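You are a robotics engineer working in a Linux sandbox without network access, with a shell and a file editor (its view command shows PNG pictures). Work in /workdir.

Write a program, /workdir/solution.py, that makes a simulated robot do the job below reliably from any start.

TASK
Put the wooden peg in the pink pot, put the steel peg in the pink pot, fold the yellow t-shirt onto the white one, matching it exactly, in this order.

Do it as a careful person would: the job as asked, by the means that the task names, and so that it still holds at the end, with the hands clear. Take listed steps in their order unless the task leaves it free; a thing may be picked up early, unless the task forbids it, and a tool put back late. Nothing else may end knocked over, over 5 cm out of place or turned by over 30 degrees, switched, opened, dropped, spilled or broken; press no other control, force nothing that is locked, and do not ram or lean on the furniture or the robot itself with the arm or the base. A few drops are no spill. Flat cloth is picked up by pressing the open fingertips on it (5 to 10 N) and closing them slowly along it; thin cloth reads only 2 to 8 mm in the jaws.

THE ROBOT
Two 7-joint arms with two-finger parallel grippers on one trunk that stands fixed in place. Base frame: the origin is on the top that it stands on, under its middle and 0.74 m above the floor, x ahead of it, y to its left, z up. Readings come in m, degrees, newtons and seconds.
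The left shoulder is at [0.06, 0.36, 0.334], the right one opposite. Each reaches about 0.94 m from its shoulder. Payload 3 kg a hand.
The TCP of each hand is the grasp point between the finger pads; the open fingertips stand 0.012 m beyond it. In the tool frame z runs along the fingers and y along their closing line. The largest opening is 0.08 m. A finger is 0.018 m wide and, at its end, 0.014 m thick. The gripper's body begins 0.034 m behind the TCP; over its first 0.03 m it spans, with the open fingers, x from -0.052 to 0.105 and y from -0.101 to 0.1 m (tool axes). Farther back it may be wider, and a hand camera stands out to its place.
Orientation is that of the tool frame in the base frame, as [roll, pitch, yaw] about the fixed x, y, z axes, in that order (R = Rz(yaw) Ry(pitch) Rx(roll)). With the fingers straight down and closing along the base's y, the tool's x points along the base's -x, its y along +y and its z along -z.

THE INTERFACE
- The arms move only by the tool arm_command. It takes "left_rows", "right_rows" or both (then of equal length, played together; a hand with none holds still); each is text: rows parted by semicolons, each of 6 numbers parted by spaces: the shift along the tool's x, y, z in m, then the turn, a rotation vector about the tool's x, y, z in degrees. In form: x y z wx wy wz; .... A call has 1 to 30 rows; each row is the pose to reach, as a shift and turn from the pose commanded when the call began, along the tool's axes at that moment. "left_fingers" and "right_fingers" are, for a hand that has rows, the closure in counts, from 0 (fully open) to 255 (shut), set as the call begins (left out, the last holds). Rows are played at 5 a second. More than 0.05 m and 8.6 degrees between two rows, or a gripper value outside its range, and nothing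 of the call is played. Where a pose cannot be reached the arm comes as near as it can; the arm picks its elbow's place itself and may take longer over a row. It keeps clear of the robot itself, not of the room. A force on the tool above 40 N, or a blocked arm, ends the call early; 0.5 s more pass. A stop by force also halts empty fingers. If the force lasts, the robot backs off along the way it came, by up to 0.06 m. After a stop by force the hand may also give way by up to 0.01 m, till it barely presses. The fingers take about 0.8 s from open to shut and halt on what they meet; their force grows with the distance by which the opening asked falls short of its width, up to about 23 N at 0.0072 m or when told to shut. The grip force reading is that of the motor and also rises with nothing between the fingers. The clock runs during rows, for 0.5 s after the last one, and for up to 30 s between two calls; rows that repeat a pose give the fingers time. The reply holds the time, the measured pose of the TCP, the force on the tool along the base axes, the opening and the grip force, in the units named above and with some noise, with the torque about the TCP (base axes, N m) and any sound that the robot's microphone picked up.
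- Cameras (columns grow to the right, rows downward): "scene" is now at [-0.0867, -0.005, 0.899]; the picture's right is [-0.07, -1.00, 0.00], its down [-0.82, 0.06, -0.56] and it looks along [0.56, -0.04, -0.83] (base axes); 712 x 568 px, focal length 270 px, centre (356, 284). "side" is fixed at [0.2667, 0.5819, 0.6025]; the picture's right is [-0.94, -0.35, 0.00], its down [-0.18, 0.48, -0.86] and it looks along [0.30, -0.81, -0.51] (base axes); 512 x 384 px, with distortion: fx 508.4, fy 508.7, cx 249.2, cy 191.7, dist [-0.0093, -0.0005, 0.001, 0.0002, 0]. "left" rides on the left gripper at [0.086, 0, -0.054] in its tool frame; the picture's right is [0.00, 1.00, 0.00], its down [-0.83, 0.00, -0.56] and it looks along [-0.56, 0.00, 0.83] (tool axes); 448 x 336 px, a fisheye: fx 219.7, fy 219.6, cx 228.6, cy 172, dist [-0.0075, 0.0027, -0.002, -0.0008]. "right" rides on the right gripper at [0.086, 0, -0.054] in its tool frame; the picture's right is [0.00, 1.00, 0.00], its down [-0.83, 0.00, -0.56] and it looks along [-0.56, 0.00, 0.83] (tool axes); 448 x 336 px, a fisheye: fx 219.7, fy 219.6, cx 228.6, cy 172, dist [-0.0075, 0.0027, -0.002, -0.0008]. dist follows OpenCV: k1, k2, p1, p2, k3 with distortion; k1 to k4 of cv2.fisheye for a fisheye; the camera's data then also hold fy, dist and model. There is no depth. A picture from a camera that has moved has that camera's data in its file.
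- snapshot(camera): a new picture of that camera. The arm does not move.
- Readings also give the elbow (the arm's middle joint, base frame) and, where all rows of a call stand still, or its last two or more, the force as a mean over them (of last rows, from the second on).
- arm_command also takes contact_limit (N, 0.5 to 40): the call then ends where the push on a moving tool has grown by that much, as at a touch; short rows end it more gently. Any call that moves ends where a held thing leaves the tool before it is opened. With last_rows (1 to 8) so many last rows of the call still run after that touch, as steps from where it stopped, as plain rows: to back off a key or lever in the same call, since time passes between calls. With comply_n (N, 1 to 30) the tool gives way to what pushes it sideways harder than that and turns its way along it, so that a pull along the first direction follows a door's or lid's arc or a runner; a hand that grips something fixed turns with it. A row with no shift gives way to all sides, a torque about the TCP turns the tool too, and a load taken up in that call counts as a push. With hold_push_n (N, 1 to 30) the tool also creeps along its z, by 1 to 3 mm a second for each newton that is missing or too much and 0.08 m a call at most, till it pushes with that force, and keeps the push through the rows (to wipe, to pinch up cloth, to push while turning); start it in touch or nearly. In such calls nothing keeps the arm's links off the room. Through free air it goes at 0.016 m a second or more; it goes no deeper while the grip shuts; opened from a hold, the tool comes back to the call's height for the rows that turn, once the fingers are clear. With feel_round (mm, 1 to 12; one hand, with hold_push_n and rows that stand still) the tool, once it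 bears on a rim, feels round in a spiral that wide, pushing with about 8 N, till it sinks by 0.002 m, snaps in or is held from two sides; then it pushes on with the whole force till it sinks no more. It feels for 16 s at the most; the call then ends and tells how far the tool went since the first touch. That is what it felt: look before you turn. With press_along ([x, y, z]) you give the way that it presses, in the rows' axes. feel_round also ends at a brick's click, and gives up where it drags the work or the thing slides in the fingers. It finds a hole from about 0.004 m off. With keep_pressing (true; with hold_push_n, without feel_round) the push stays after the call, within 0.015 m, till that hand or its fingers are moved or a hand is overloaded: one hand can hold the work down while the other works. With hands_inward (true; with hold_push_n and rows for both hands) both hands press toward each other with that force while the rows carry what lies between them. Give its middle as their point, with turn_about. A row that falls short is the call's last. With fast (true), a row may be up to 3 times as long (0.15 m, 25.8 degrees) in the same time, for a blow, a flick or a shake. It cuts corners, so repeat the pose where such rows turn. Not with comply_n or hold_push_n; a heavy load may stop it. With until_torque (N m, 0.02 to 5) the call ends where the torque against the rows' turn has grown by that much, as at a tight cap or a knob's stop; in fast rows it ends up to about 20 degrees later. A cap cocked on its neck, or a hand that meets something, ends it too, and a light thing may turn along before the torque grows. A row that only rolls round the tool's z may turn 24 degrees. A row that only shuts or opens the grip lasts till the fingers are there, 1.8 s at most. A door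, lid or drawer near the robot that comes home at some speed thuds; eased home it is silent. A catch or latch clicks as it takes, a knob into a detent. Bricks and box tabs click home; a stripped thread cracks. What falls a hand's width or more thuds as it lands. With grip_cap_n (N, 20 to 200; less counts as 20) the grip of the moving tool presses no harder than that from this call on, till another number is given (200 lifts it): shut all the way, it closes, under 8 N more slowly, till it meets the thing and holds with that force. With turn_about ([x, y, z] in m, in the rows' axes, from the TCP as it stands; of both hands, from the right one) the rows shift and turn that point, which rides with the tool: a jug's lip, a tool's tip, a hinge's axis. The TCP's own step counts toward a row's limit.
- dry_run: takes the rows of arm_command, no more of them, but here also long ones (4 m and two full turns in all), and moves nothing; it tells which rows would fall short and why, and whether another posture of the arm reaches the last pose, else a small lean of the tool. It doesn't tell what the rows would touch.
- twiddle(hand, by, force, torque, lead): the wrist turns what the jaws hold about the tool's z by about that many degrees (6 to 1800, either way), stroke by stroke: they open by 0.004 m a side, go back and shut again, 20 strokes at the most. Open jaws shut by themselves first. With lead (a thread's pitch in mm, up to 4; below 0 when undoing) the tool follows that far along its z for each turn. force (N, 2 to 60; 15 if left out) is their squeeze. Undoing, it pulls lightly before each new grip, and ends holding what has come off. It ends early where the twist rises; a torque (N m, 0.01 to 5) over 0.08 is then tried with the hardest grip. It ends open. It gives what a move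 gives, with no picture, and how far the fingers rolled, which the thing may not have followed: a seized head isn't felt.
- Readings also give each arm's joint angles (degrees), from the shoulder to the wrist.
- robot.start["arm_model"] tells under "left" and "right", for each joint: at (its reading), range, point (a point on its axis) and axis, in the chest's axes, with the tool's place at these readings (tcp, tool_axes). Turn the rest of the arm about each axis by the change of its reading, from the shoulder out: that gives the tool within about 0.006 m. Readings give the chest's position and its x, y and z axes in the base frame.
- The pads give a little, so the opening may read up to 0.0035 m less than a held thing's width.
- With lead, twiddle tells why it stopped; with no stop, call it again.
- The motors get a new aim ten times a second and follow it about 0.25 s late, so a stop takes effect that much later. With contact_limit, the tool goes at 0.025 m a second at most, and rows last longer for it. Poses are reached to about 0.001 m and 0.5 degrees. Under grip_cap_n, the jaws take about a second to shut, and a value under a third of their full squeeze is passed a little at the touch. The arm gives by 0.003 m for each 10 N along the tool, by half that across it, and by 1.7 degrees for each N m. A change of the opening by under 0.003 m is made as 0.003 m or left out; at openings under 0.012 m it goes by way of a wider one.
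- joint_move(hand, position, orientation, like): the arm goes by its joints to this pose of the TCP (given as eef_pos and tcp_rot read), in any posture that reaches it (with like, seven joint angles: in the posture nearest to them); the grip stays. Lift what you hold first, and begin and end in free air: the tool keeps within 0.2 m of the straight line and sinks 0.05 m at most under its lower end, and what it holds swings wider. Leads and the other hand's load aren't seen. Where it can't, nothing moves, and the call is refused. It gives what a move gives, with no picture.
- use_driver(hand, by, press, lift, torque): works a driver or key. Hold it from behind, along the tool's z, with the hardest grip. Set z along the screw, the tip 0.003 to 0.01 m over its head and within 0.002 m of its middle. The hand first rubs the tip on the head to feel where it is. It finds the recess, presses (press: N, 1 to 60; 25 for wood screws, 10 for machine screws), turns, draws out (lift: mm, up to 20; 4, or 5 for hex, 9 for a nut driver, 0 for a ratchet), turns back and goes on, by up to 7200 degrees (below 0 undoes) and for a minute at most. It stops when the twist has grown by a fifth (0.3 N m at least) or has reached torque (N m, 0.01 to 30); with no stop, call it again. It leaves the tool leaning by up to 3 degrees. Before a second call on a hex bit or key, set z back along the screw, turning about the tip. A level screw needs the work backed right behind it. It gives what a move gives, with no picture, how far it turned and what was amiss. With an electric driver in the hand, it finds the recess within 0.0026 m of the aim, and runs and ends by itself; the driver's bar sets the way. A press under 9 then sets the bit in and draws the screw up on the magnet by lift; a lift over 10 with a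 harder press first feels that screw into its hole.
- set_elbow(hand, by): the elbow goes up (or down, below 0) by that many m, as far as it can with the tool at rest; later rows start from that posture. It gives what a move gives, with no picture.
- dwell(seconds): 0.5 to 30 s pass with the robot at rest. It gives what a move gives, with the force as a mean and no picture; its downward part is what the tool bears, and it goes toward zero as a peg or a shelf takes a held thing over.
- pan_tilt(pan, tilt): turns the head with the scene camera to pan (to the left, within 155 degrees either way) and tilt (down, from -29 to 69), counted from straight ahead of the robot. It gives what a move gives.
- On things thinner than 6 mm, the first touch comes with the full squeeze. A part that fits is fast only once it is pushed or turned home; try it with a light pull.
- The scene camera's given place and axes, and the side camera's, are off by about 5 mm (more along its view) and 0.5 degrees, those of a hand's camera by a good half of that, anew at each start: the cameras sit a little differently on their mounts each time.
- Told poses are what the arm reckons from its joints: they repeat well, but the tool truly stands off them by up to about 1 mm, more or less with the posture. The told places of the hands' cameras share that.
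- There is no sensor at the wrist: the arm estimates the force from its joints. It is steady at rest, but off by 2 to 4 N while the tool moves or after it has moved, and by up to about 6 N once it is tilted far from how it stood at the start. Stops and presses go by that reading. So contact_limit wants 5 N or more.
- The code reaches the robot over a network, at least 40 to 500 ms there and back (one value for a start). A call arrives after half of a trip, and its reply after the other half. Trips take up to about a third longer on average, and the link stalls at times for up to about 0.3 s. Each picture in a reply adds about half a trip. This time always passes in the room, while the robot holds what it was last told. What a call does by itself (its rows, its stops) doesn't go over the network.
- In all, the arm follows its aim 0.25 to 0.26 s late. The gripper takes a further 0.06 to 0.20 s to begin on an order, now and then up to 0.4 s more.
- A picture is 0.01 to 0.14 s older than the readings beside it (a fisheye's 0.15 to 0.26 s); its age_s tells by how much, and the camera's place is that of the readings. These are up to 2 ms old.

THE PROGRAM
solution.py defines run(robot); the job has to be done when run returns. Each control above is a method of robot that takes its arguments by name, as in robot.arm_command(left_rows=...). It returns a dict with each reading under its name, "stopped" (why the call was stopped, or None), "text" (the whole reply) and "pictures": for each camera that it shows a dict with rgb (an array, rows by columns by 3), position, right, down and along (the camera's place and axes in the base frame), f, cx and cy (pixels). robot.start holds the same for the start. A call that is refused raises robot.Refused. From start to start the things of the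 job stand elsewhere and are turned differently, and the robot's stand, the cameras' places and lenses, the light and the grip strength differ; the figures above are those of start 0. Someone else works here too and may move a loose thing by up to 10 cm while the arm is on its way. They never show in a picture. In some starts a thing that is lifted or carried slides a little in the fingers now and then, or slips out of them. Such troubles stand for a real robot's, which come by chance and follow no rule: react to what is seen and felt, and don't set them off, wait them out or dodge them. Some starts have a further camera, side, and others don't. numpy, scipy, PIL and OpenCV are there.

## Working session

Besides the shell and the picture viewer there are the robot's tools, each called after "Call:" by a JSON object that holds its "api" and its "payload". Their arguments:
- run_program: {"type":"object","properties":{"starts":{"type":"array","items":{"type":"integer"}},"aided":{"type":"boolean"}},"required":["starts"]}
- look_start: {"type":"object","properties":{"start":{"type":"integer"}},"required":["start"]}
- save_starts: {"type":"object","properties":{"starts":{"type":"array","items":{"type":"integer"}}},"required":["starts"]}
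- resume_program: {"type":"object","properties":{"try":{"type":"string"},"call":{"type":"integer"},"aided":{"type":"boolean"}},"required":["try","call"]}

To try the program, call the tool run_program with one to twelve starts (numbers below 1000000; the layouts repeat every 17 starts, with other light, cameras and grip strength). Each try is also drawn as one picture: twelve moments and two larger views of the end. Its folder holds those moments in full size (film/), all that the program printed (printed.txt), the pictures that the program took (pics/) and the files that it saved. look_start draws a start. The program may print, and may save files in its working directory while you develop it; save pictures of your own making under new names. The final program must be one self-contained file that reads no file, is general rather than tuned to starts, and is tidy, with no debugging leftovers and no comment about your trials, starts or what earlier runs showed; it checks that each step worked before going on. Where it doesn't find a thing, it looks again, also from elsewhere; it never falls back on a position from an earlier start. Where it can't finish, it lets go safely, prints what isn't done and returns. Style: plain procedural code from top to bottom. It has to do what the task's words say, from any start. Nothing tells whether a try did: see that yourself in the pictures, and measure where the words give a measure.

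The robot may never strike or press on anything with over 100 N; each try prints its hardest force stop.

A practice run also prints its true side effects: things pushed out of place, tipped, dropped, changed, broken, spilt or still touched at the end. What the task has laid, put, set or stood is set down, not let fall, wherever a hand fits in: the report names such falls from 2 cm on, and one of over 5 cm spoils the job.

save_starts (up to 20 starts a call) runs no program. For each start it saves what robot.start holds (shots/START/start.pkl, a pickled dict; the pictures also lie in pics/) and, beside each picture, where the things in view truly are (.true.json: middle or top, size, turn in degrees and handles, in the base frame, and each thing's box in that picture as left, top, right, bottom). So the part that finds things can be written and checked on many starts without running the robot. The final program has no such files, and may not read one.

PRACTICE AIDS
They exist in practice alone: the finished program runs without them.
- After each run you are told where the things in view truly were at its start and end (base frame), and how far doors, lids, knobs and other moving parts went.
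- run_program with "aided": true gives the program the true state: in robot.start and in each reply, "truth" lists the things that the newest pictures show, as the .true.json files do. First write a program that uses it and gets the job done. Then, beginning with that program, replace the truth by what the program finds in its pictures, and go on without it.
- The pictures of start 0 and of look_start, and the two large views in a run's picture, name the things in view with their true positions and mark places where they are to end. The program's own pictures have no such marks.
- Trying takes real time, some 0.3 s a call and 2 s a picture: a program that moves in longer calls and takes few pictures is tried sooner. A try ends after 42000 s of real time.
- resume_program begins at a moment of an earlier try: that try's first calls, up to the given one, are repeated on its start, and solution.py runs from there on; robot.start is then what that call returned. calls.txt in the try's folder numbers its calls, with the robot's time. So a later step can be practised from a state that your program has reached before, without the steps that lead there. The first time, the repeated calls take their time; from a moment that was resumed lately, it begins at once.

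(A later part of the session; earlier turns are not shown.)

```bash
cd /workdir; cat dev/b_see.py
```

```text
# ---------------------------------------------------------------- seeing

def project(cam, points):
    """Pixels of points in the base frame."""
    x, y, z = ((np.asarray(points, float) - cam["position"]) @ np.asarray(cam[axis]) for axis in ("right", "down", "along"))
    if cam.get("model") == "fisheye":
        radius = np.hypot(x, y) + 1e-12
        angle = np.arctan2(radius, z)
        scale = np.where(angle < 1.3, angle * np.polyval([*cam["dist"][::-1], 1], angle ** 2) / radius, 1e3)
    else:
        scale = 1 / np.maximum(z, 1e-6)
    return np.stack([cam["cx"] + cam["f"] * x * scale, cam["cy"] + cam.get("fy", cam["f"]) * y * scale], -1)


def top_view(cam, z):
    """A hand's picture laid on the grid at height z, and where it shows that plane past the hand's own fingers."""
    u, v = cv2.split(project(cam, np.dstack([GRID, np.full(GRID.shape[:2], z)])).astype(np.float32))
    right, down = np.abs(u - cam["cx"]) / cam["f"], (v - cam["cy"]) / cam["f"]
    clear = (v > 1) & (np.hypot(right, down) < 0.98) & (down < np.where(right < 0.26, 0.5, 0.24))
    return cv2.remap(cam["rgb"].astype(np.float32), u, v, cv2.INTER_LINEAR), clear


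def cells(points):
    """Grid indices of points."""
    index = np.clip(np.round((points - GRID[0, 0]) / CELL).astype(int), 0, np.array(GRID.shape[:2]) - 1)
    return index[..., 0], index[..., 1]


def within(middle, radius):
    return distance(GRID, middle) < radius


def hull_mask(points):
    mask = np.zeros(GRID.shape[:2], np.uint8)
    cv2.fillConvexPoly(mask, cv2.convexHull(np.stack(cells(points)[::-1], -1).astype(np.int32)), 1)
    return mask > 0


def morph(image, operation, radius):
    size = 2 * int(round(radius / CELL)) + 1
    kernel = cv2.getStructuringElement(cv2.MORPH_ELLIPSE, (size, size))
    return cv2.morphologyEx(image.astype(np.float32), operation, kernel).astype(image.dtype)


def blobs(mask, least):
    """The connected parts of a mask that have at least that area, largest first."""
    _, labels, stats, _ = cv2.connectedComponentsWithStats(mask.astype(np.uint8))
    return [labels == i for i in 1 + np.argsort(-stats[1:, 4]) if stats[i, 4] * CELL ** 2 >= least]


def coloured(image, *names):
    """Where an image has one of the named colours."""
    ranges = {"yellow": (28, 68, 0.46), "teal": (150, 215, 0.2), "blue": (180, 240, 0.16), "pink": (305, 355, 0.22)}
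    hue, saturation, value = cv2.split(cv2.cvtColor(image.astype(np.float32) / 255, cv2.COLOR_RGB2HSV))
    masks = [(hue > low) & (hue < high) & (saturation > least) for low, high, least in map(ranges.get, names)]
    return np.any(masks, axis=0) & (value > 0.11)


def tints(view, blur):
    """Lightness, greenness and blueness as logarithms, so that the light and the colour cast only add a constant."""
    red, green, blue = cv2.split(np.log(cv2.GaussianBlur(view, (0, 0), blur) + 4))
    return (red + green + blue) / 3, green - 0.75 * red - 0.25 * blue, blue - red


def feet_mask():
    return within(SHOULDER["left"], 0.1) | within(SHOULDER["right"], 0.1) | within(MAST, 0.06)


def pile_mask(middle, angle):
    return hull_mask(placed(mirrored([PILE_SIZE / 2, -PILE_SIZE / 2]), middle, angle))


def find_shirt(cam, z=0.005):
    view, clear = top_view(cam, z)
    yellow = morph(coloured(view, "yellow") & S["near"], cv2.MORPH_OPEN, 0.002)
    for cloth in blobs(yellow, 0.008)[:1]:
        whole = ndimage.binary_fill_holes(morph(cloth, cv2.MORPH_CLOSE, 0.004))
        if (whole & clear).sum() > 0.9 * whole.sum():
            return {"mask": whole, "points": GRID[whole], "middle": GRID[whole].mean(0), "area": whole.sum() * CELL ** 2,
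                    "print": morph(whole & coloured(view, "teal"), cv2.MORPH_OPEN, 0.002).sum() * CELL ** 2}


def find_table(cams, shirt):
    """The surface that the robot stands on: it has the colour found around the shirt, and no picture shows the greener floor there."""
    ring = morph(shirt["mask"], cv2.MORPH_DILATE, 0.07) & ~morph(shirt["mask"], cv2.MORPH_DILATE, 0.03)
    top, floor = np.zeros((2, *GRID.shape[:2]), bool)
    for cam in cams:
        view, clear = top_view(cam, 0.0)
        if (ring & clear).sum() > 500:
            light, green, blue = (tint - np.median(tint[ring & clear]) for tint in tints(view, 2.5))
            top |= clear & (np.abs(green) < 0.028) & (np.abs(blue) < 0.16) & (light > -0.7)
            floor |= clear & (green > 0.035) & ~coloured(view, "blue", "yellow")
    top = top & ~floor | shirt["mask"]
    return hull_mask(np.vstack([GRID[blobs(morph(top, cv2.MORPH_OPEN, 0.024), 0)[0]], MAST, *SHOULDER.values()]))


def find_tubs(cam):
    """Large blue things that stand on the table."""
    view, clear = top_view(cam, 0.07)
    parts = blobs(morph(coloured(view, "blue") & clear, cv2.MORPH_OPEN, 0.02), 0.01)
    return [part for part in parts if S["table"][part].mean() > 0.2]


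def find_pot(cam):
    """The middle of the pot's rim, and how much of its bottom is covered."""
    view, _ = top_view(cam, POT_TOP)
    pink = morph(coloured(view, "pink") & S["near"], cv2.MORPH_OPEN, 0.004)
    for part in blobs(morph(pink, cv2.MORPH_CLOSE, 0.016), 0.003):
        middle, radius = cv2.minEnclosingCircle(GRID[part].astype(np.float32))
        if 0.9 < radius / POT_RADIUS < 1.4 and hull_mask(GRID[part]).sum() * CELL ** 2 > 0.75 * np.pi * POT_RADIUS ** 2:
            middle = middle + unit(heading(np.subtract(middle, cam["position"][:2]))) * max(0, radius - POT_RADIUS)
            return {"middle": middle, "covered": (within(middle, 0.04) & ~coloured(view, "pink")).sum() * CELL ** 2}


def detail(tint):
    """A tint less its background, which takes shadows away but not slim things."""
    coarse = np.clip((tint - np.median(tint)) * 70 + 128, 0, 255).astype(np.uint8)
    return (coarse - cv2.medianBlur(coarse, 25).astype(np.float32)) / 70


def find_peg(cam, kind):
    """A slim patch of sharp edges on the bare table: wooden if it is browner than the table, else steel."""
    view, clear = top_view(cam, PEG_SIZE[2] * 0.75)
    light, _, blue = tints(view, 0.8)
    if not (S["table"] & clear).any():
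        return None
    dark = morph(light < np.percentile(light[S["table"] & clear], 70) - 1.15, cv2.MORPH_OPEN, 0.01)
    large = blobs(morph(coloured(view, "pink", "blue", "yellow"), cv2.MORPH_CLOSE, 0.004), 0.0025)
    pile = morph(pile_mask(S["pile"]["middle"], S["pile"]["angle"]), cv2.MORPH_DILATE, 0.04)
    bare = morph(S["table"] & clear & ~np.any([feet_mask(), pile, dark, *large], axis=0), cv2.MORPH_ERODE, 0.008)
    window = ndimage.find_objects((S["table"] & clear).astype(int))[0]
    light, blue, bare = detail(light[window]), detail(blue[window]), bare[window]
    edges = np.minimum(np.hypot(*np.gradient(light)) + np.hypot(*np.gradient(blue)), 0.1)
    mean = lambda image, shape: cv2.filter2D(image, -1, (shape / shape.sum()).astype(np.float32))
    best = {"score": 0.018}
    for angle in np.arange(0, 180, 6.0):
        along, across = cv2.split(local(CELL * (np.moveaxis(np.indices((65, 65)), 0, -1) - 32), 0, angle))
        outside = np.maximum(np.abs(along) - PEG_SIZE[0] / 2, np.abs(across) - PEG_SIZE[1] / 2) - 0.002
        body, ring = np.clip(0.5 - outside / CELL, 0, 1), (outside > 0.002) * (outside < 0.016) * (1 + 3 * (np.abs(across) < 0.01))
        halves = [mean(edges * bare, body * (along * end > 0)) for end in (1, -1)]
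        scores = 0.3 * np.maximum(*halves) + 0.7 * np.minimum(*halves) - 1.5 * mean(edges, ring)
        scores *= (mean(blue, body) < -0.06) == (kind == "wooden")
        if scores.max() > best["score"]:
            best = {"middle": GRID[window][np.unravel_index(scores.argmax(), scores.shape)], "angle": angle, "score": scores.max()}
    return best if "middle" in best else None


def fit_pile(light, middle, angles):
    """Shifts and turns the outline of a folded shirt to where it is clearly lighter inside than outside."""
    edge = np.array(mirrored(np.linspace(PILE_OUTLINE[:-1], PILE_OUTLINE[1:], 6, endpoint=False).reshape(-1, 2)))
    middles, fits = GRID[within(middle, 0.05)], []
    for angle in angles:
        inner, outer = (light[cells(middles[:, None] + placed(edge * scale, 0, angle))] for scale in (0.96, 1.04))
        scores = np.clip(inner - outer, -0.15, 0.15).mean(1)
        fits.append({"middle": middles[scores.argmax()], "angle": wrap(angle), "score": scores.max()})
    return max(fits, key=lambda fit: fit["score"])


def find_pile(cam):
    """The white shirt, a little bluer than the table: its middle and the heading away from its collar, the rougher end."""
    view, clear = top_view(cam, PILE_TOP - 0.008)
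    light, _, blue = tints(view, 1.5)
    plain = S["table"] & clear & ~feet_mask() & ~morph(coloured(view, "pink", "blue", "yellow"), cv2.MORPH_DILATE, 0.002)
    if plain.sum() < 10000:
        return None
    blue = np.clip(blue - np.percentile(blue[plain], 35), -0.03, 0.12) * plain
    contrast = 1.5 * cv2.blur(blue, (80, 80)) - cv2.blur(blue, (170, 170)) / (cv2.blur(plain.astype(np.float32), (170, 170)) + 0.05)
    pile = fit_pile(light, GRID[np.unravel_index(np.argmax(np.where(plain, contrast, -1)), plain.shape)], np.arange(0, 180, 3.0))
    along, across = cv2.split(local(GRID, pile["middle"], pile["angle"]))
    rough = np.hypot(*np.gradient(light))
    back, front = (rough[(np.abs(along - s) < 0.03) & (np.abs(across) < 0.05)].mean() for s in (-0.065, 0.065))
    pile = fit_pile(light, pile["middle"], pile["angle"] + 180 * (front > back) + np.arange(-6, 6.1, 0.5))
    inside = pile_mask(pile["middle"], pile["angle"])
    bluer = blue[inside].mean() - np.median(blue[within(pile["middle"], 0.22) & ~inside & plain])
    say("   fit", pile, back / front, plain[inside].mean(), bluer)
    return pile if pile["score"] > 0.07 and plain[inside].mean() > 0.8 and bluer > 0.025 else None


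def find_hem(shirt):
    """The end of the outline that is square and as wide as the body: its corners and the heading into the shirt."""
    ends = []
    for angle in np.arange(0, 360, 2.0):
        points = local(shirt["points"][::3], 0, angle)
        start = np.percentile(points[:, 0], 0.5)
        end = points[points[:, 0] < start + 0.14]
        low, high = np.percentile(end[:, 1], [0.5, 99.5])
        fill = 3 * len(end) * CELL ** 2 / (0.142 * (high - low + 0.004))
        ends.append((fill - 2 * max(0, abs(high - low - SHIRT_WIDTH) - 0.015), angle, start))
    score, angle, _ = max(ends)
    for _ in range(2):
        points = local(shirt["points"], 0, angle)
        corners = placed([points[np.argsort(points[:, 0] - 0.8 * side * points[:, 1])[:6]].mean(0) + [-0.003, side * 0.003]
                          for side in (1, -1)], 0, angle)
        angle += np.clip(wrap(heading(corners[0] - corners[1]) - 90 - angle), -12, 12)
    return {"score": score, "angle": wrap(angle), "corners": corners}


def body_frame(shirt, hem):
    """The middle of the hem, the heading from there to the collar, and the shirt's length."""
    origin, angle = hem["corners"].mean(0), hem["angle"]
    for weight in (0, 4):
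        points = local(shirt["points"], origin, angle)
        centre = points[np.abs(points[:, 1]) < max(0.085, np.abs(points[:, 1]).min() + 0.01)]
        length = np.percentile(centre[:, 0], 99.9)
        neck = (length, np.percentile(centre[centre[:, 0] > length - 0.022, 1], [2, 98]).mean())
        spine = [(s, span(points, 1, s).mean()) for s in np.arange(0.04, 0.23, 0.02)] + [neck] * weight
        slope, offset = np.polyfit(*np.transpose(spine), 1)
        origin, angle = placed([0, offset], origin, angle), angle + np.degrees(np.arctan(slope))
    return origin, angle, length


def hem_hollow(points):
    """How far the hem falls back behind the line through its corners; the points are in the shirt's frame."""
    reach = lambda t, half: np.sum((np.abs(points[:, 1] - t) < half) & (points[:, 0] < 0.03)) * CELL ** 2 / (2 * half)
    places = np.linspace(*span(points, 1, 0.02) + [0.014, -0.014], 8)
    line = np.linspace(reach(places[0], 0.008), reach(places[-1], 0.008), 8)
    return max(level - reach(t, 0.02) for level, t in zip(line[1:-1], places[1:-1]))


def flaws(shirt, origin, angle, length):
    """The areas by which the body, shoulders and sleeves differ clearly from those of a flat shirt, and how far the hem is rolled under."""
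    half = np.array(SHIRT_OUTLINE) * [np.clip(length / SHIRT_LENGTH, 0.95, 1.03), 1]
    flat = np.zeros(GRID.shape[:2], np.uint8)
    cv2.fillPoly(flat, [np.stack(cells(placed(np.vstack([half, half[::-1] * [1, -1]]), origin, angle))[::-1], -1).astype(np.int32)], 1)
    wrong = morph(flat > 0, cv2.MORPH_ERODE, 0.008) & ~shirt["mask"] | shirt["mask"] & ~morph(flat > 0, cv2.MORPH_DILATE, 0.008)
    along, across = np.abs(local(GRID[wrong], origin, angle)).T
    areas = np.sum([along < 0.22, (along > 0.3) & (across < 0.15), (along > 0.22) & (across > 0.15)], axis=1) * CELL ** 2
    return np.append(areas, hem_hollow(local(shirt["points"], origin, angle)) - 0.003)


def search(find, hand, place, height, yaw=-90):
    """Looks for a thing from over a place and, failing that, from higher up and from around it."""
    for shift, up, turn in (((0, 0), 0, 0), ((0, 0), 0.2, 90), ((-0.05, 0.15), 0.25, 90), ((-0.05, -0.15), 0.25, 90), ((-0.15, 0), 0.3, 0)):
        thing = find(look(hand, np.add(place, shift), min(height + up, 0.6), wrap(yaw + turn, 181)))
        if thing is not None:
            return thing
        say("   not found from", shift, up, turn)


def from_above(find, hand, place):
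    """A small thing as seen from straight over it, wherever it is now."""
    for _ in range(4):
        thing = search(find, hand, place, 0.26, wrap(S["aim"][hand][3], 180))
        if thing is None or distance(thing["middle"], S["last look"]["position"]) < 0.035:
            break
        place = thing["middle"]
    return thing


def need(thing, trouble):
    """Passes a thing or a success on, or else ends the job with that trouble."""
    if not thing:
        raise RuntimeError(trouble)
    return thing


def survey():
    """Finds the shirt, the table, what stands on it and the pile."""
    S["near"] = within(np.array([0.3, 0]), 0.65)
    for x, y in ((0.43, 0.26), (0.33, 0.2), (0.5, 0.33)):
        travel({h: camera_pose(h, np.array([x, SIDE[h] * y]), 0.55, 0) for h in HANDS}, 0.08)
        cams = [snap(h) for h in HANDS]
        seen = lambda find: next((thing for thing in map(find, cams) if thing), None)
        S["shirt"] = seen(find_shirt)
        if S["shirt"]:
            S["table"] = find_table(cams, S["shirt"])
            S["pile"] = seen(find_pile)
            if S["pile"]:
                S["near"] = morph(S["table"], cv2.MORPH_DILATE, 0.03)
                S["tubs"] = seen(find_tubs) or []
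                return sorted(cams, key=lambda cam: -distance(cam["position"], S["pile"]["middle"]))
    raise RuntimeError("the yellow shirt or the pile was not found")
```

```bash
cd /workdir; cat dev/c_plan.py
```

```text
# ---------------------------------------------------------------- choosing places

def room_around(masks):
    """For each cell, the distance to the nearest of the masks; below zero inside them."""
    taken = np.any(masks, axis=0)
    return (ndimage.distance_transform_edt(~taken) - ndimage.distance_transform_edt(taken)) * CELL


def map_room(*more):
    """Where hands can go low, and where cloth can lie."""
    tall = [feet_mask(), within(S["pot"]["middle"], POT_RADIUS), *S["tubs"]]
    S["hand room"] = room_around(tall)
    S["cloth room"] = room_around([~S["table"], *tall, *more])


def reach_cost(hand, places, z=0.0):
    radius = distance(places, SHOULDER[hand])
    nearest, farthest = (0.345, 0.76) if z < 0.1 else (0.27, 0.785 - 0.25 * (z - 0.15) ** 2)
    return 0.02 * (radius - 0.55) ** 2 + 2 * np.maximum(0, nearest - radius) ** 2 + 6 * np.maximum(0, radius - farthest) ** 2


def bump_cost(places, closing, camera):
    """How far a low hand's body and camera would come too near to standing things."""
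    parts = [unit(closing) * k for k in (-0.075, -0.035, 0.035, 0.075)] + [camera * 0.08]
    return sum(4 * np.maximum(0, 0.05 - S["hand room"][cells(places + part)]) ** 2 for part in parts)


def grip_cost(places, closing, z):
    """Of two hands at their places: reach, standing things, and the arms' crossing."""
    apart = np.reshape(places["left"] - places["right"], (-1, 2))[0]
    outward = unit(closing + 90) * np.sign(unit(closing + 90) @ apart)
    cost = 0.3 * max(0, 0.3 * np.linalg.norm(apart) - apart[1]) ** 2
    for hand in HANDS:
        cost = cost + reach_cost(hand, places[hand], z) + (z < 0.1) * bump_cost(places[hand], closing, SIDE[hand] * outward)
    return cost


def place_cost(origins, angle, outline, grips):
    """Of cloth and of the grips on it. Its outline is a list of (place along it, half width there);
    a grip is (left hand's point, right hand's, closing heading, height, whether the hands may swap)."""
    at = lambda point: origins + placed(point, 0, angle)
    cloth = [(s, t) for s, half in outline for t in np.linspace(-half, half, 6)]
    cost = sum(10 * np.maximum(0, 0.015 - S["cloth room"][cells(at(point))]) ** 2 for point in cloth)
    for a, b, closing, z, either in grips:
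        ways = [(a, b), (b, a)] if either else [(a, b)]
        cost = cost + np.min([grip_cost({"left": at(left), "right": at(right)}, angle + closing, z) for left, right in ways], axis=0)
    return cost


def best_place(angles, outline, grips, extra=lambda origins, angle: 0):
    """The origin and heading on the table that cost least."""
    origins = GRID[::5, ::5][S["table"][::5, ::5]]
    costs = np.array([place_cost(origins, angle, outline, grips) + extra(origins, angle) for angle in angles])
    i, j = np.unravel_index(costs.argmin(), costs.shape)
    say("   place", origins[j].round(3), angles[i], "cost %.4f" % costs.min())
    return origins[j], float(angles[i])


def side_by_side(s, half, z):
    return (s, half), (s, -half), 0, z, False


def spreading_place(heap):
    """Where the hands end when they lay the shirt down by its sleeves, and the way they go."""
    outline = [(0.05, 0.21), (0.02, 0.23), (-0.08, 0.17), (-0.17, 0.16), (-0.26, 0.16), (-0.34, 0.14)]
    half = SLEEVE_SPAN / 2 - 0.022
    grips = [side_by_side(0, half, 0), side_by_side(-0.34, half, 0.4), side_by_side(-0.26, HEM_GRIP, 0)]
    extra = lambda origins, angle: 0.1 * distance(origins - unit(angle) * 0.12, heap) ** 2 + 6e-6 * angle ** 2
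    return best_place(np.arange(-60, 61, 5), outline, grips, extra)


def turning_place():
    """Where the hem can be laid so that each hand reaches both of its corners."""
    outline = [(0, 0.16), (0.1, 0.16), (0.2, 0.16), (0.28, 0.2), (0.34, 0.18)]
    grips = [side_by_side(0, HEM_GRIP, 0), side_by_side(0, -HEM_GRIP, 0)]
    return best_place(np.arange(70, 111, 5), outline, grips)


def folding_place():
    """Where the flat shirt can lie with all grips of its folds in reach."""
    outline = [(0, 0.156), (0.08, 0.156), (0.16, 0.156), (0.26, 0.21), (0.35, 0.225), (0.39, 0.14), (SHIRT_LENGTH, 0.05)]
    grips = [side_by_side(0, HEM_GRIP, 0), side_by_side(0.42, HEM_GRIP, 0.48)]
    grips += [side_by_side(s, PACKET_GRIP, 0) for s in (0, 0.39)]
    grips += [((0.016, side * 0.156), (0.36, side * 0.21), 90, 0, True) for side in (1, -1)]
    return best_place(np.arange(-60, 71, 3), outline, grips)


def stacking_place(pile, side):
    """Where the pile, pushed from one side, is in the reach of both hands."""
    outline = [(s, 0.08) for s in (-0.11, 0, 0.125)]
    grips = [side_by_side(0.1, PACKET_GRIP, 0.12), side_by_side(-0.13, PACKET_GRIP, 0.3)]
    lengths = np.arange(0.05, 0.42, 0.01)
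    options = []
    for turn in np.arange(-18, 19, 2):
        angle = pile["angle"] + turn
        lane = pile["middle"] + unit(angle - 90 * side) * lengths[:, None]
        on_the_way = np.cumsum(place_cost(lane, angle, outline, []))
        cost = place_cost(lane, angle, outline, grips) + 0.1 * on_the_way + 0.02 * lengths + 2e-5 * turn ** 2
        options.append((cost.min(), tuple(lane[cost.argmin()]), angle))
    say("   stack", min(options))
    return {"middle": np.array(min(options)[1]), "angle": min(options)[2]}


def resting_place(fold, angle):
    """Where the folded shirt can wait, as straight behind its fold as may be."""
    outline = [(s, 0.105) for s in (0, 0.08, 0.16, 0.23)]
    extra = lambda origins, a: local(origins, fold, angle) ** 2 @ [0.02, 0.2] + 3e-6 * (a - angle) ** 2
    return best_place(angle + np.arange(-30, 31, 5), outline, [side_by_side(0, PACKET_GRIP, 0)], extra)


def assign(a, b, closing):
    """Which hand takes which of two points."""
    return min({"left": a, "right": b}, {"left": b, "right": a}, key=lambda places: grip_cost(places, closing, 0))


def best_hand(*places):
    return min(HANDS, key=lambda hand: sum(reach_cost(hand, place) for place in places))
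```

```bash
cd /workdir; cat dev/e_shirt.py
```

```text
# ---------------------------------------------------------------- handling cloth

def see_shirt(place, height=0.57, z=0.005):
    shirt = S["shirt"] = need(search(lambda cam: find_shirt(cam, z), "left", place, height), "the yellow shirt was not found")
    say("see: area %.4f print %.4f" % (shirt["area"], shirt["print"]), truth("yellow"))
    tell("see")
    return shirt


def press_change(hand):
    """The change of height after which a hand presses with about 9 N.
    Near its shoulder the arm is stiff, so there it keeps off the bare table."""
    lowest = TIP - np.interp(distance(S["aim"][hand], SHOULDER[hand]), [0.36, 0.42], [0, 0.002])
    return np.clip(max(measured(hand)[2] - 0.0035, lowest) - S["aim"][hand][2], -0.002, 0.004)


def pinch(edges, into, yaws, opening=0.038, bite=0.022, floor=0.0, scoop=True):
    """Presses the open fingertips on the cloth's edge and closes them along it. True if every hand has cloth."""
    hands = list(edges)
    at = lambda z: {h: [*(edges[h] + unit(into) * (bite - opening / 2)), floor + TIP + z, yaws[h], 0, 0] for h in hands}
    apart = edges[hands[0]] - edges[hands[-1]]
    wider = unit(heading(apart)) * max(0, 0.14 - np.linalg.norm(apart) / 2) * (len(hands) - 1)
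    above = eased({h: pose + np.array([*wider * (1 if h == hands[0] else -1), 0, 0, 0, 0]) for h, pose in at(0.17).items()})
    if not travel(above, opening, 10 if np.linalg.norm(wider) > 0.04 else 32):
        return False
    for attempt in range(3):
        rows = rows_to([at(0.016)], 0.03) if attempt else rows_to([eased(at(0.085), 0.32), at(0.016)])
        play(rows_to([at(0)], 0.008, rows_to([at(0.006)], 0.025, rows)), opening)
        tell("pressed")
        if any(measured(h)[2] > floor + TIP + 0.02 for h in hands):
            if S["reply"]["stopped"]:
                return False
            continue
        shift = {h: np.array([*unit(into) * (opening / 2 - 0.004) * scoop, press_change(h)]) for h in hands}
        say("   change", [shift[h][2] for h in hands])
        if not play(rows_in_place(hands, 4, shift), 0):
            play(rows_in_place(hands, 4), 0)
        tell("shut")
        hands = [h for h in hands if jaws(h) < 0.001]
        if not hands or attempt == 2:
            break
        bite, opening = bite + 0.01, opening + 0.006
        play(rows_to([shifted(hands, (0, 0), 0.016)], 0.08, rows_in_place(hands, 3)), opening)
    return holding(edges)


def holding(hands):
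    return all(0.001 <= jaws(h) < 0.025 for h in hands)


def let_go(hands, wipe=(0, 0), opening=0.04):
    """Opens the jaws, strokes the pinched edge flat and rises."""
    rows = rows_to([shifted(hands, wipe, 0.01)], 0.08, rows_in_place(hands, 4))
    rows = rows_to([eased({h: [*pose[:2], pose[2] + 0.1, pose[3], 0, 0] for h, pose in rows[-1].items()})], after=rows)
    if not play(rows, opening):
        move([shifted(hands, (0, 0), 0.1)], opening)


def carry(legs, speed=0.22):
    """Carries cloth along. True if every hand got to the end with it."""
    move(legs, speed=speed)
    tell("carried")
    return holding(legs[-1]) and all(np.linalg.norm(measured(h)[:3] - pose[:3]) < 0.03 for h, pose in legs[-1].items())


def put_down():
    """Lowers whatever the hands still hold to the table before they open."""
    hands = [h for h in HANDS if holding([h])]
    if hands:
        low = eased({h: [*S["aim"][h][:2], 0.07, S["aim"][h][3], 0, 0] for h in hands if S["aim"][h][2] > 0.07})
        if low and all(S["table"][cells(pose[:2])] for pose in low.values()):
            move([low], speed=0.12)
    for hand in HANDS:
        if jaws(hand) < 0.03 or S["aim"][hand][2] < 0.1:
            let_go([hand], opening=0.05)


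# ---------------------------------------------------------------- laying the shirt flat

def shake(toward):
    """Shakes the hanging shirt out and lets it come to rest."""
    play([shifted(HANDS, unit(toward) * 0.045 * (-1) ** k, 0) for k in range(6)] + [shifted(HANDS, (0, 0), 0)] * 4, fast=True)
    tell("shaken")
    return holding(HANDS)


def spread(points):
    """Takes the two points that are farthest apart, at the end that hung free if there is one,
    draws them taut in the air and lays the shirt down."""
    if S["free end"] is not None:
        along = points @ unit(S["free end"])
        points = points[along > along.max() - 0.35 * np.ptp(along)]
    hull = cv2.convexHull(points.astype(np.float32))[:, 0].astype(float)
    gaps = distance(hull[:, None], hull[None])
    a, b = hull[list(np.unravel_index(gaps.argmax(), gaps.shape))]
    ends = assign(a, b, heading(a - b) + 90)
    across = wrap(heading(ends["left"] - ends["right"]) - 90) + 90
    end, angle = spreading_place(points.mean(0))
    at = lambda s, z, half: pair(end + unit(angle) * s, angle + 90, min(half, SLEEVE_SPAN / 2 - 0.022), z)
    half = max(gaps.max() / 2 - 0.022, PACKET_GRIP)
    grips = {h: (a + b) / 2 + SIDE[h] * half * unit(across) for h in HANDS}
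    if not pinch(grips, across - 90, outward_yaws(across), 0.05, 0.025, scoop=False):
        return None
    if not carry([shifted(HANDS, (0, 0), 0.08), at(-0.28, 0.45, half)]):
        return None
    move([at(-0.28, 0.45, SLEEVE_SPAN)], speed=0.025, contact_limit=8)
    tell("taut")
    half = distance(*map(measured, HANDS)) / 2 - 0.008 * bool(S["reply"]["stopped"])
    if not (carry([at(-0.28, 0.45, half)]) and shake(angle) and carry([at(-0.34, 0.38, half), at(0, 0.035, half)])):
        return None
    let_go(HANDS, unit(angle) * 0.02, 0.05)
    S["shirt"]["middle"], S["free end"] = end - unit(angle) * 0.12, angle + 180
    return "spread"


def print_in_sight():
    """Whether the head's camera sees the print on the shirt that hangs by its hem."""
    cam = snap("scene")
    middle = (S["aim"]["left"] + S["aim"]["right"])[:3] / 2 - [0, 0, 0.3]
    column, row = project(cam, middle).astype(int)
    count = coloured(cam["rgb"], "teal")[max(row - 14, 0):row + 14, max(column - 18, 0):column + 18].sum()
    say("   print pixels", count)
    return count > 12


def hang_out(hem, faces_right):
    """Hangs the shirt by its hem. Lays it back up for folding or, if it faces the wrong way, aside for the hands to change corners."""
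    corners = dict(zip(HANDS, hem["corners"]))
    across = wrap(heading(corners["left"] - corners["right"]) - 90) + 90
    if not -25 < across < 205:
        corners, across = dict(zip(HANDS, hem["corners"][::-1])), wrap(across + 90) + 90
    half = min(HEM_GRIP, distance(*hem["corners"]) / 2) + 0.005
    origin, angle = folding_place()
    at = lambda s, z, tilt=0: pair(origin + unit(angle) * s, angle + 90, half, z, tilt)
    if not pinch({h: corners[h] - SIDE[h] * 0.014 * unit(across) for h in HANDS}, hem["angle"], outward_yaws(across), 0.035, 0.02):
        return None
    if not (carry([shifted(HANDS, unit(hem["angle"]) * 0.08, 0.2), at(0.27, 0.5)]) and shake(angle) and carry([at(0.42, 0.48, 10)], 0.15)):
        return None
    if faces_right or faces_right is None and print_in_sight():
        outcome, legs = "flat", [at(0.42, 0.44, 10), at(0.24, 0.25), at(0.07, 0.07), at(0, 0.025)]
    else:
        start, across = origin + unit(angle) * 0.3, angle + 90
        origin, angle = turning_place()
        at = lambda s, z: pair(origin + unit(angle) * s, angle - 90 + 70 * (z - 0.024), half, z)
        halfway = pair((start + origin + unit(angle) * 0.2) / 2, (across + angle - 60) / 2, half, 0.48)
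        outcome, legs = "aside", [halfway, at(0.3, 0.47), at(0.3, 0.43), at(0.11, 0.24), at(0.165, 0.185), at(0.05, 0.06), at(0, 0.024)]
    if not carry(legs):
        return None
    let_go(HANDS, unit(angle) * -0.02)
    S["shirt"]["middle"], S["free end"] = origin + unit(angle) * 0.2, angle
    return outcome


def lay_flat():
    """Works the shirt until it lies open and back up. Gives it with its frame."""
    outcome, lays, misses = None, 0, 0
    for _ in range(12):
        shirt = see_shirt(S["shirt"]["middle"])
        hem = find_hem(shirt)
        origin, angle, length = body_frame(shirt, hem)
        wrong = flaws(shirt, origin, angle, length)
        say("   hem score %.3f length %.3f" % (hem["score"], length), origin.round(3), angle, wrong * 1e4, outcome)
        is_open = outcome == "flat" and hem["score"] > 0.9 and shirt["area"] > 0.12 and length > SHIRT_LENGTH - 0.035
        back_up = shirt["print"] < 0.0005
        lays += outcome == "flat"
        if is_open and back_up and np.all(wrong < FLAW_LIMITS * (1 + lays) / 2):
            return shirt, origin, angle, length
        if hem["score"] < 0.85 or shirt["area"] < 0.06 or misses == 2 or outcome == "flat" and lays % 3 == 0:
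            outcome = spread(shirt["points"])
        else:
            outcome = hang_out(hem, True if outcome == "aside" else back_up if is_open else None)
        misses = 0 if outcome else misses + 1
        if misses:
            S["free end"] = None
            put_down()
        need(misses < 4, "the shirt could not be taken up")
    raise RuntimeError("the shirt could not be laid flat")


# ---------------------------------------------------------------- folding

def fold_over(edges, goals, toward, end_z, **grip):
    """Pinches the edge points and turns them over onto the goal points."""
    away = {h: edges[h] - edges.get(other(h), SHOULDER[other(h)]) for h in edges}
    cost = lambda h, yaw: 0.1 * (twist_cost(h, yaw, edges[h]) + twist_cost(h, yaw, goals[h])) + unit(yaw) @ unit(heading(away[h]))
    yaws = {h: min((wound(h, toward + turn, edges[h]) for turn in (90, -90)), key=lambda yaw: cost(h, yaw)) for h in edges}
    if not pinch(edges, toward, yaws, **grip):
        return False
    starts = {h: S["aim"][h] for h in edges}
    ends = {h: goals[h] - unit(toward) * (unit(toward) @ (starts[h][:2] - edges[h]) + 0.004) for h in edges}

    def arc(h, part):
        z = starts[h][2] + (end_z - starts[h][2]) * part + 0.375 * distance(ends[h], starts[h]) * np.sin(np.pi * part)
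        return [*(starts[h][:2] + (ends[h] - starts[h][:2]) * (1 - np.cos(np.pi * part)) / 2), z, yaws[h], 0, 0]

    steps = max(8, int(max(distance(goals[h], edges[h]) for h in edges) / 0.028))
    parts = np.insert(np.linspace(0, 1, steps + 1)[1:], -1, 1 - 0.33 / steps)
    ways = [[eased({h: arc(h, part) for h in edges}, nearest) for part in parts] for nearest in (0.345, 0.3, 0.26)]
    done = carry(next(filter(in_reach, ways), ways[0]), 0.245)
    let_go(edges, unit(toward) * 0.02) if done else put_down()
    return done


def fold_sides(shirt, origin, angle, length):
    """Turns each side with its sleeve onto the back, the hem's end a little narrower. Gives the strip, or None."""
    for side in (1, -1):
        for attempt in range(3):
            points = local(shirt["points"], origin, angle) * [1, side]
            hem = np.array([span(points, 0, min(0.13, span(points, 1, 0.025)[1] - 0.02))[0] + 0.016, span(points, 1, 0.025)[1]])
            sleeve = np.array([length - 0.065, span(points, 1, length - 0.065, 0.004)[1]])
            if attempt and points[:, 1].max() > sleeve[1] + 0.02:
                sleeve = points[np.argmax(points[:, 1] - (points[:, 0] < 0.2))]
            moves = [(placed([s, side * t], origin, angle), placed([s, side * (2 * crease - t)], origin, angle), t - crease)
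                     for (s, t), crease in zip((hem, sleeve), CREASES)]
            say("   side", side, hem, sleeve)
            hands = {h: moves[place is not moves[0][0]] for h, place in assign(moves[0][0], moves[1][0], angle + 90).items()}
            hands = {h: job for h, job in hands.items() if job[2] > 0.03}
            if not hands:
                break
            if attempt == 2:
                return None
            if not fold_over({h: job[0] for h, job in hands.items()}, {h: job[1] for h, job in hands.items()}, angle - 90 * side, 0.024):
                put_down()
            shirt = see_shirt(origin + unit(angle) * 0.21, 0.5)
    return shirt


def fold_half(strip, origin, angle):
    """Turns the hem onto the shoulders, a little short of them. Gives the packet, or None."""
    points = local(strip["points"], origin, angle)
    low, high = (np.mean([span(points, 1, s).mean() for s in stretch]) for stretch in ((0.02, 0.04, 0.06), (0.3, 0.33, 0.36)))
    neck = span(points, 0, high, 0.07)[1]
    edges = {h: placed([span(points, 0, low + SIDE[h] * PACKET_GRIP)[0], low + SIDE[h] * PACKET_GRIP], origin, angle) for h in HANDS}
    goals = {h: placed([neck - P("short", 0.012), high + SIDE[h] * PACKET_GRIP], origin, angle) for h in HANDS}
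    if not fold_over(edges, goals, angle, 0.032, opening=0.04, bite=0.024, floor=0.002):
        put_down()
    return see_packet(origin + unit(angle) * 0.32, angle)


def see_packet(place, angle, floor=0.0):
    """The folded shirt's outline and rectangle; the heading runs from its fold into it."""
    packet = see_shirt(place, 0.42, floor + 0.015)
    packet["middle"], packet["angle"], packet["size"] = box_of(packet["points"], angle, 15)
    packet["neat"] = np.abs(packet["size"] + BULGE - PILE_SIZE).max() < 0.025 and packet["area"] > 0.88 * np.prod(packet["size"])
    say("   packet", packet["middle"].round(3), packet["angle"], packet["size"].round(3), "fill %.3f" % (packet["area"] / np.prod(packet["size"])), packet["neat"])
    return packet


def fold_shirt():
    """Gives the shirt folded to the pile's size, back up."""
    for _ in range(2):
        shirt, origin, angle, length = lay_flat()
        packet = fold_sides(shirt, origin, angle, length)
        for _ in range(3 if packet else 0):
            packet = fold_half(packet, origin, angle)
            if P("redo", False) and not S.get("redone"): S["redone"] = True; break  # DEBUG
            if packet["neat"]:
                return packet
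            if packet["size"][0] < 0.38 or packet["size"][1] > 0.22:
                break
    raise RuntimeError("the shirt did not fold neatly")


# ---------------------------------------------------------------- stacking

def take_fold(packet, bite, floor=0.0):
    """Pinches the folded shirt near both ends of its fold."""
    middle, angle = packet["middle"], packet["angle"]
    points = local(packet["points"], middle, angle)
    across = wrap(angle, 180) + 90
    edges = [placed([span(points, 0, t)[0], t], middle, angle) for t in (PACKET_GRIP, -PACKET_GRIP)]
    edges = dict(zip(HANDS, sorted(edges, key=lambda edge: -edge @ unit(across))))
    return pinch(edges, angle, outward_yaws(across), bite + 0.021, bite, floor + 0.004)


def has_all_layers():
    """A thin pinch has missed the sides that are folded in, and they would fall open."""
    return min(map(jaws, HANDS)) > 0.0044


def draw_back(packet):
    """Draws the folded shirt along the table to where it is out of the pile's way. Gives its middle and heading there."""
    for _ in range(3):
        fold = packet["middle"] - unit(packet["angle"]) * packet["size"][0] / 2
        place, angle = resting_place(fold, packet["angle"])
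        if distance(place, fold) < 0.02:
            return packet["middle"], packet["angle"]
        ends = [pair(place + unit(angle) * 0.012, angle + 90, PACKET_GRIP, z) for z in (0.03, 0.024)]
        drawn = take_fold(packet, 0.03) and carry([shifted(HANDS, unit(packet["angle"]) * -0.02, 0.014), *ends], 0.15)
        let_go(HANDS, unit(angle) * -0.02, 0.045)
        if drawn:
            return place + unit(angle) * 0.11, angle
        packet = see_packet(packet["middle"], packet["angle"])
    raise RuntimeError("the folded shirt could not be drawn out of the pile's way")


def push_pile(pile, goal, tilt):
    """Slides the pile with the open fingertips against the long side of its lowest shirt."""
    way = heading(goal["middle"] - pile["middle"])
    side = np.sign(np.sin(np.radians(pile["angle"] - way)))
    hand = best_hand(S["home"]["middle"])
    travel({other(hand): parked(other(hand))})

    def at(part, angle, gap, z):
        place = placed([0, side * (PILE_SIZE[1] / 2 + gap)], pile["middle"] + (goal["middle"] - pile["middle"]) * part, angle)
        return {hand: [*place, z, wound(hand, angle + 90 * side, S["home"]["middle"]), -tilt, 0]}

    along = pile["angle"] + np.clip(wrap(way + 90 * side - pile["angle"]), -20, 20)
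    z = P("push_z", 0.0165)
    travel(at(0, pile["angle"], 0.05, 0.16), 0.08)
    if move([at(0, pile["angle"], 0.042, 0.04)]) and move([at(0, pile["angle"], 0.04, z)], speed=0.06):
        way_there = [at(part, angle, 0.013, z) for part, angle in ((0, pile["angle"]), (0.2, along), (0.8, along))]
        move(way_there + [at(1, goal["angle"], 0.013, z + 0.001)], speed=0.08)
    tell("pushed")
    back = unit(goal["angle"] + 90 * side) * 0.025
    move([shifted([hand], back, 0.006), shifted([hand], 2 * back, 0.15)])


def see_pile(place):
    pile = need(search(find_pile, "left", place, 0.42), "the pile was not found")
    say("   pile", pile, truth("folded white"), truth("folded blue"))
    return pile


def lay_on(pile, packet):
    """Hangs the pinched shirt by its fold and lays it on the pile, collar first, which turns it front up."""
    length = packet["size"][0]
    hang, touch, end = length - FOLD_BITE + P("hang", 0.015), P("touch", -0.132), length / 2 - FOLD_BITE + P("end", 0.02)
    at = lambda s, z: pair(pile["middle"] + unit(pile["angle"]) * s, pile["angle"] + 90, PACKET_GRIP, PILE_TOP + TIP + z)
    lift = [eased(shifted(HANDS, unit(packet["angle"]) * s, z)) for s, z in ((0.03, 0.1), (0.11, 0.21), (0.13, 0.27))]
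    bulge = P("bulge", 0.014)
    down = [at(touch, hang), at((touch + end) / 2 + bulge, hang / 2 + bulge), at(end - 0.015, 0.035), at(end, 0.016)]
    if carry(lift + [at(touch - 0.02, hang + 0.04)], 0.15) and carry(down, 0.12):
        let_go(HANDS, unit(pile["angle"]) * 0.02, 0.05)


def matches(packet, pile):
    """Whether the shirt lies front up and square on the pile, neither over its edges nor short of them."""
    low, high = np.percentile(local(packet["points"], pile["middle"], pile["angle"]), [0.05, 99.95], axis=0)
    over = np.concatenate([high, -low]) - np.tile(PILE_SIZE / 2, 2)
    say("   misfit", over.round(3))
    return packet["neat"] and packet["print"] > 0.0005 and over.max() < 0.015 and over.min() > -0.025


def stack(packet):
    """Brings the pile within reach of both hands, lays the shirt on it and pushes it back. True if the shirt matches it."""
    home = pile = S["home"] = see_pile(S["pile"]["middle"])
    map_room()
    goal = stacking_place(home, SIDE[best_hand(home["middle"])])
    lane = pile_mask(home["middle"], home["angle"]) | pile_mask(goal["middle"], goal["angle"])
    map_room(morph(hull_mask(GRID[lane]), cv2.MORPH_DILATE, 0.015))
    place, angle, floor = *draw_back(packet), 0.0
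    for _ in range(3):
        if distance(pile["middle"], goal["middle"]) > 0.04:
            push_pile(pile, goal, 15)
            pile = S["away"] = see_pile(goal["middle"])
    for tries_left in (3, 2, 1, 0):
        packet = see_packet(place, angle, floor)
        done = floor > 0 and matches(packet, pile)
        if done or floor > 0 and not packet["neat"] or not tries_left:
            break
        if take_fold(packet, FOLD_BITE, floor):
            if has_all_layers() or tries_left == 1:
                lay_on(pile, packet)
                place, angle, floor = pile["middle"], pile["angle"] + 180, PILE_TOP
            else:
                let_go(HANDS, unit(angle) * -0.025, 0.05)
        put_down()
    snap("side") if "side" in S["robot"].start["pictures"] else None  # DEBUG
    return_pile(pile, packet)
    return done


def return_pile(pile, packet):
    """Pushes the pile back to where it stood. If the shirt covers it, that shows how far it went."""
    home, covered = S["home"], distance(packet["middle"], pile["middle"]) < 0.15
    for _ in range(3):
        if distance(pile["middle"], home["middle"]) < 0.025:
            break
        push_pile(pile, home, 32)
        if covered:
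            before, packet = packet, see_packet(home["middle"], home["angle"] + 180, PILE_TOP)
            pile = {"middle": pile["middle"] + packet["middle"] - before["middle"],
                    "angle": pile["angle"] + wrap(packet["angle"] - before["angle"])}
        else:
            pile = see_pile(home["middle"])
        say("   back", pile, home, truth("folded white"), truth("folded blue"))
    S["away"] = distance(pile["middle"], home["middle"]) > 0.045


# ---------------------------------------------------------------- the job

def run(robot):
    S.update(robot=robot, reply=robot.start, moving=[], away=None, table=np.ones(GRID.shape[:2], bool))
    S["aim"], S["free end"] = {hand: measured(hand) for hand in HANDS}, None
    todo = ["put the wooden peg in the pot", "put the steel peg in the pot", "fold the yellow shirt", "match it to the white one"]
    try:
        cams = survey()
        hand, below = choose_peg_hand(cams), None
        say("survey", hand, S["pile"], S["pot"], len(S["tubs"]), truth("pink"))
        for kind in ("wooden", "steel"):
            if P("redo", False): break  # DEBUG
            below = put_peg(hand, kind, cams, below)
            todo.pop(0)
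        if P("pegs_only", False): return  # DEBUG
        map_room(pile_mask(S["pile"]["middle"], S["pile"]["angle"]))
        packet = fold_shirt()
        if P("redo", False): return  # DEBUG
        todo.pop(0)
        need(stack(packet), "the shirt does not lie squarely on the pile")
        todo.pop(0)
    except (RuntimeError, robot.Refused) as trouble:
        say("TROUBLE", trouble, __import__("traceback").format_exc())
        print("Stopped:", trouble)
        put_down()
    travel({hand: parked(hand) for hand in HANDS}, 0.08)
    if S["away"]:
        todo.append("push the pile back to its place")
    print("Not done: " + "; ".join(todo) if todo else "Done.")
    tell("end")
```

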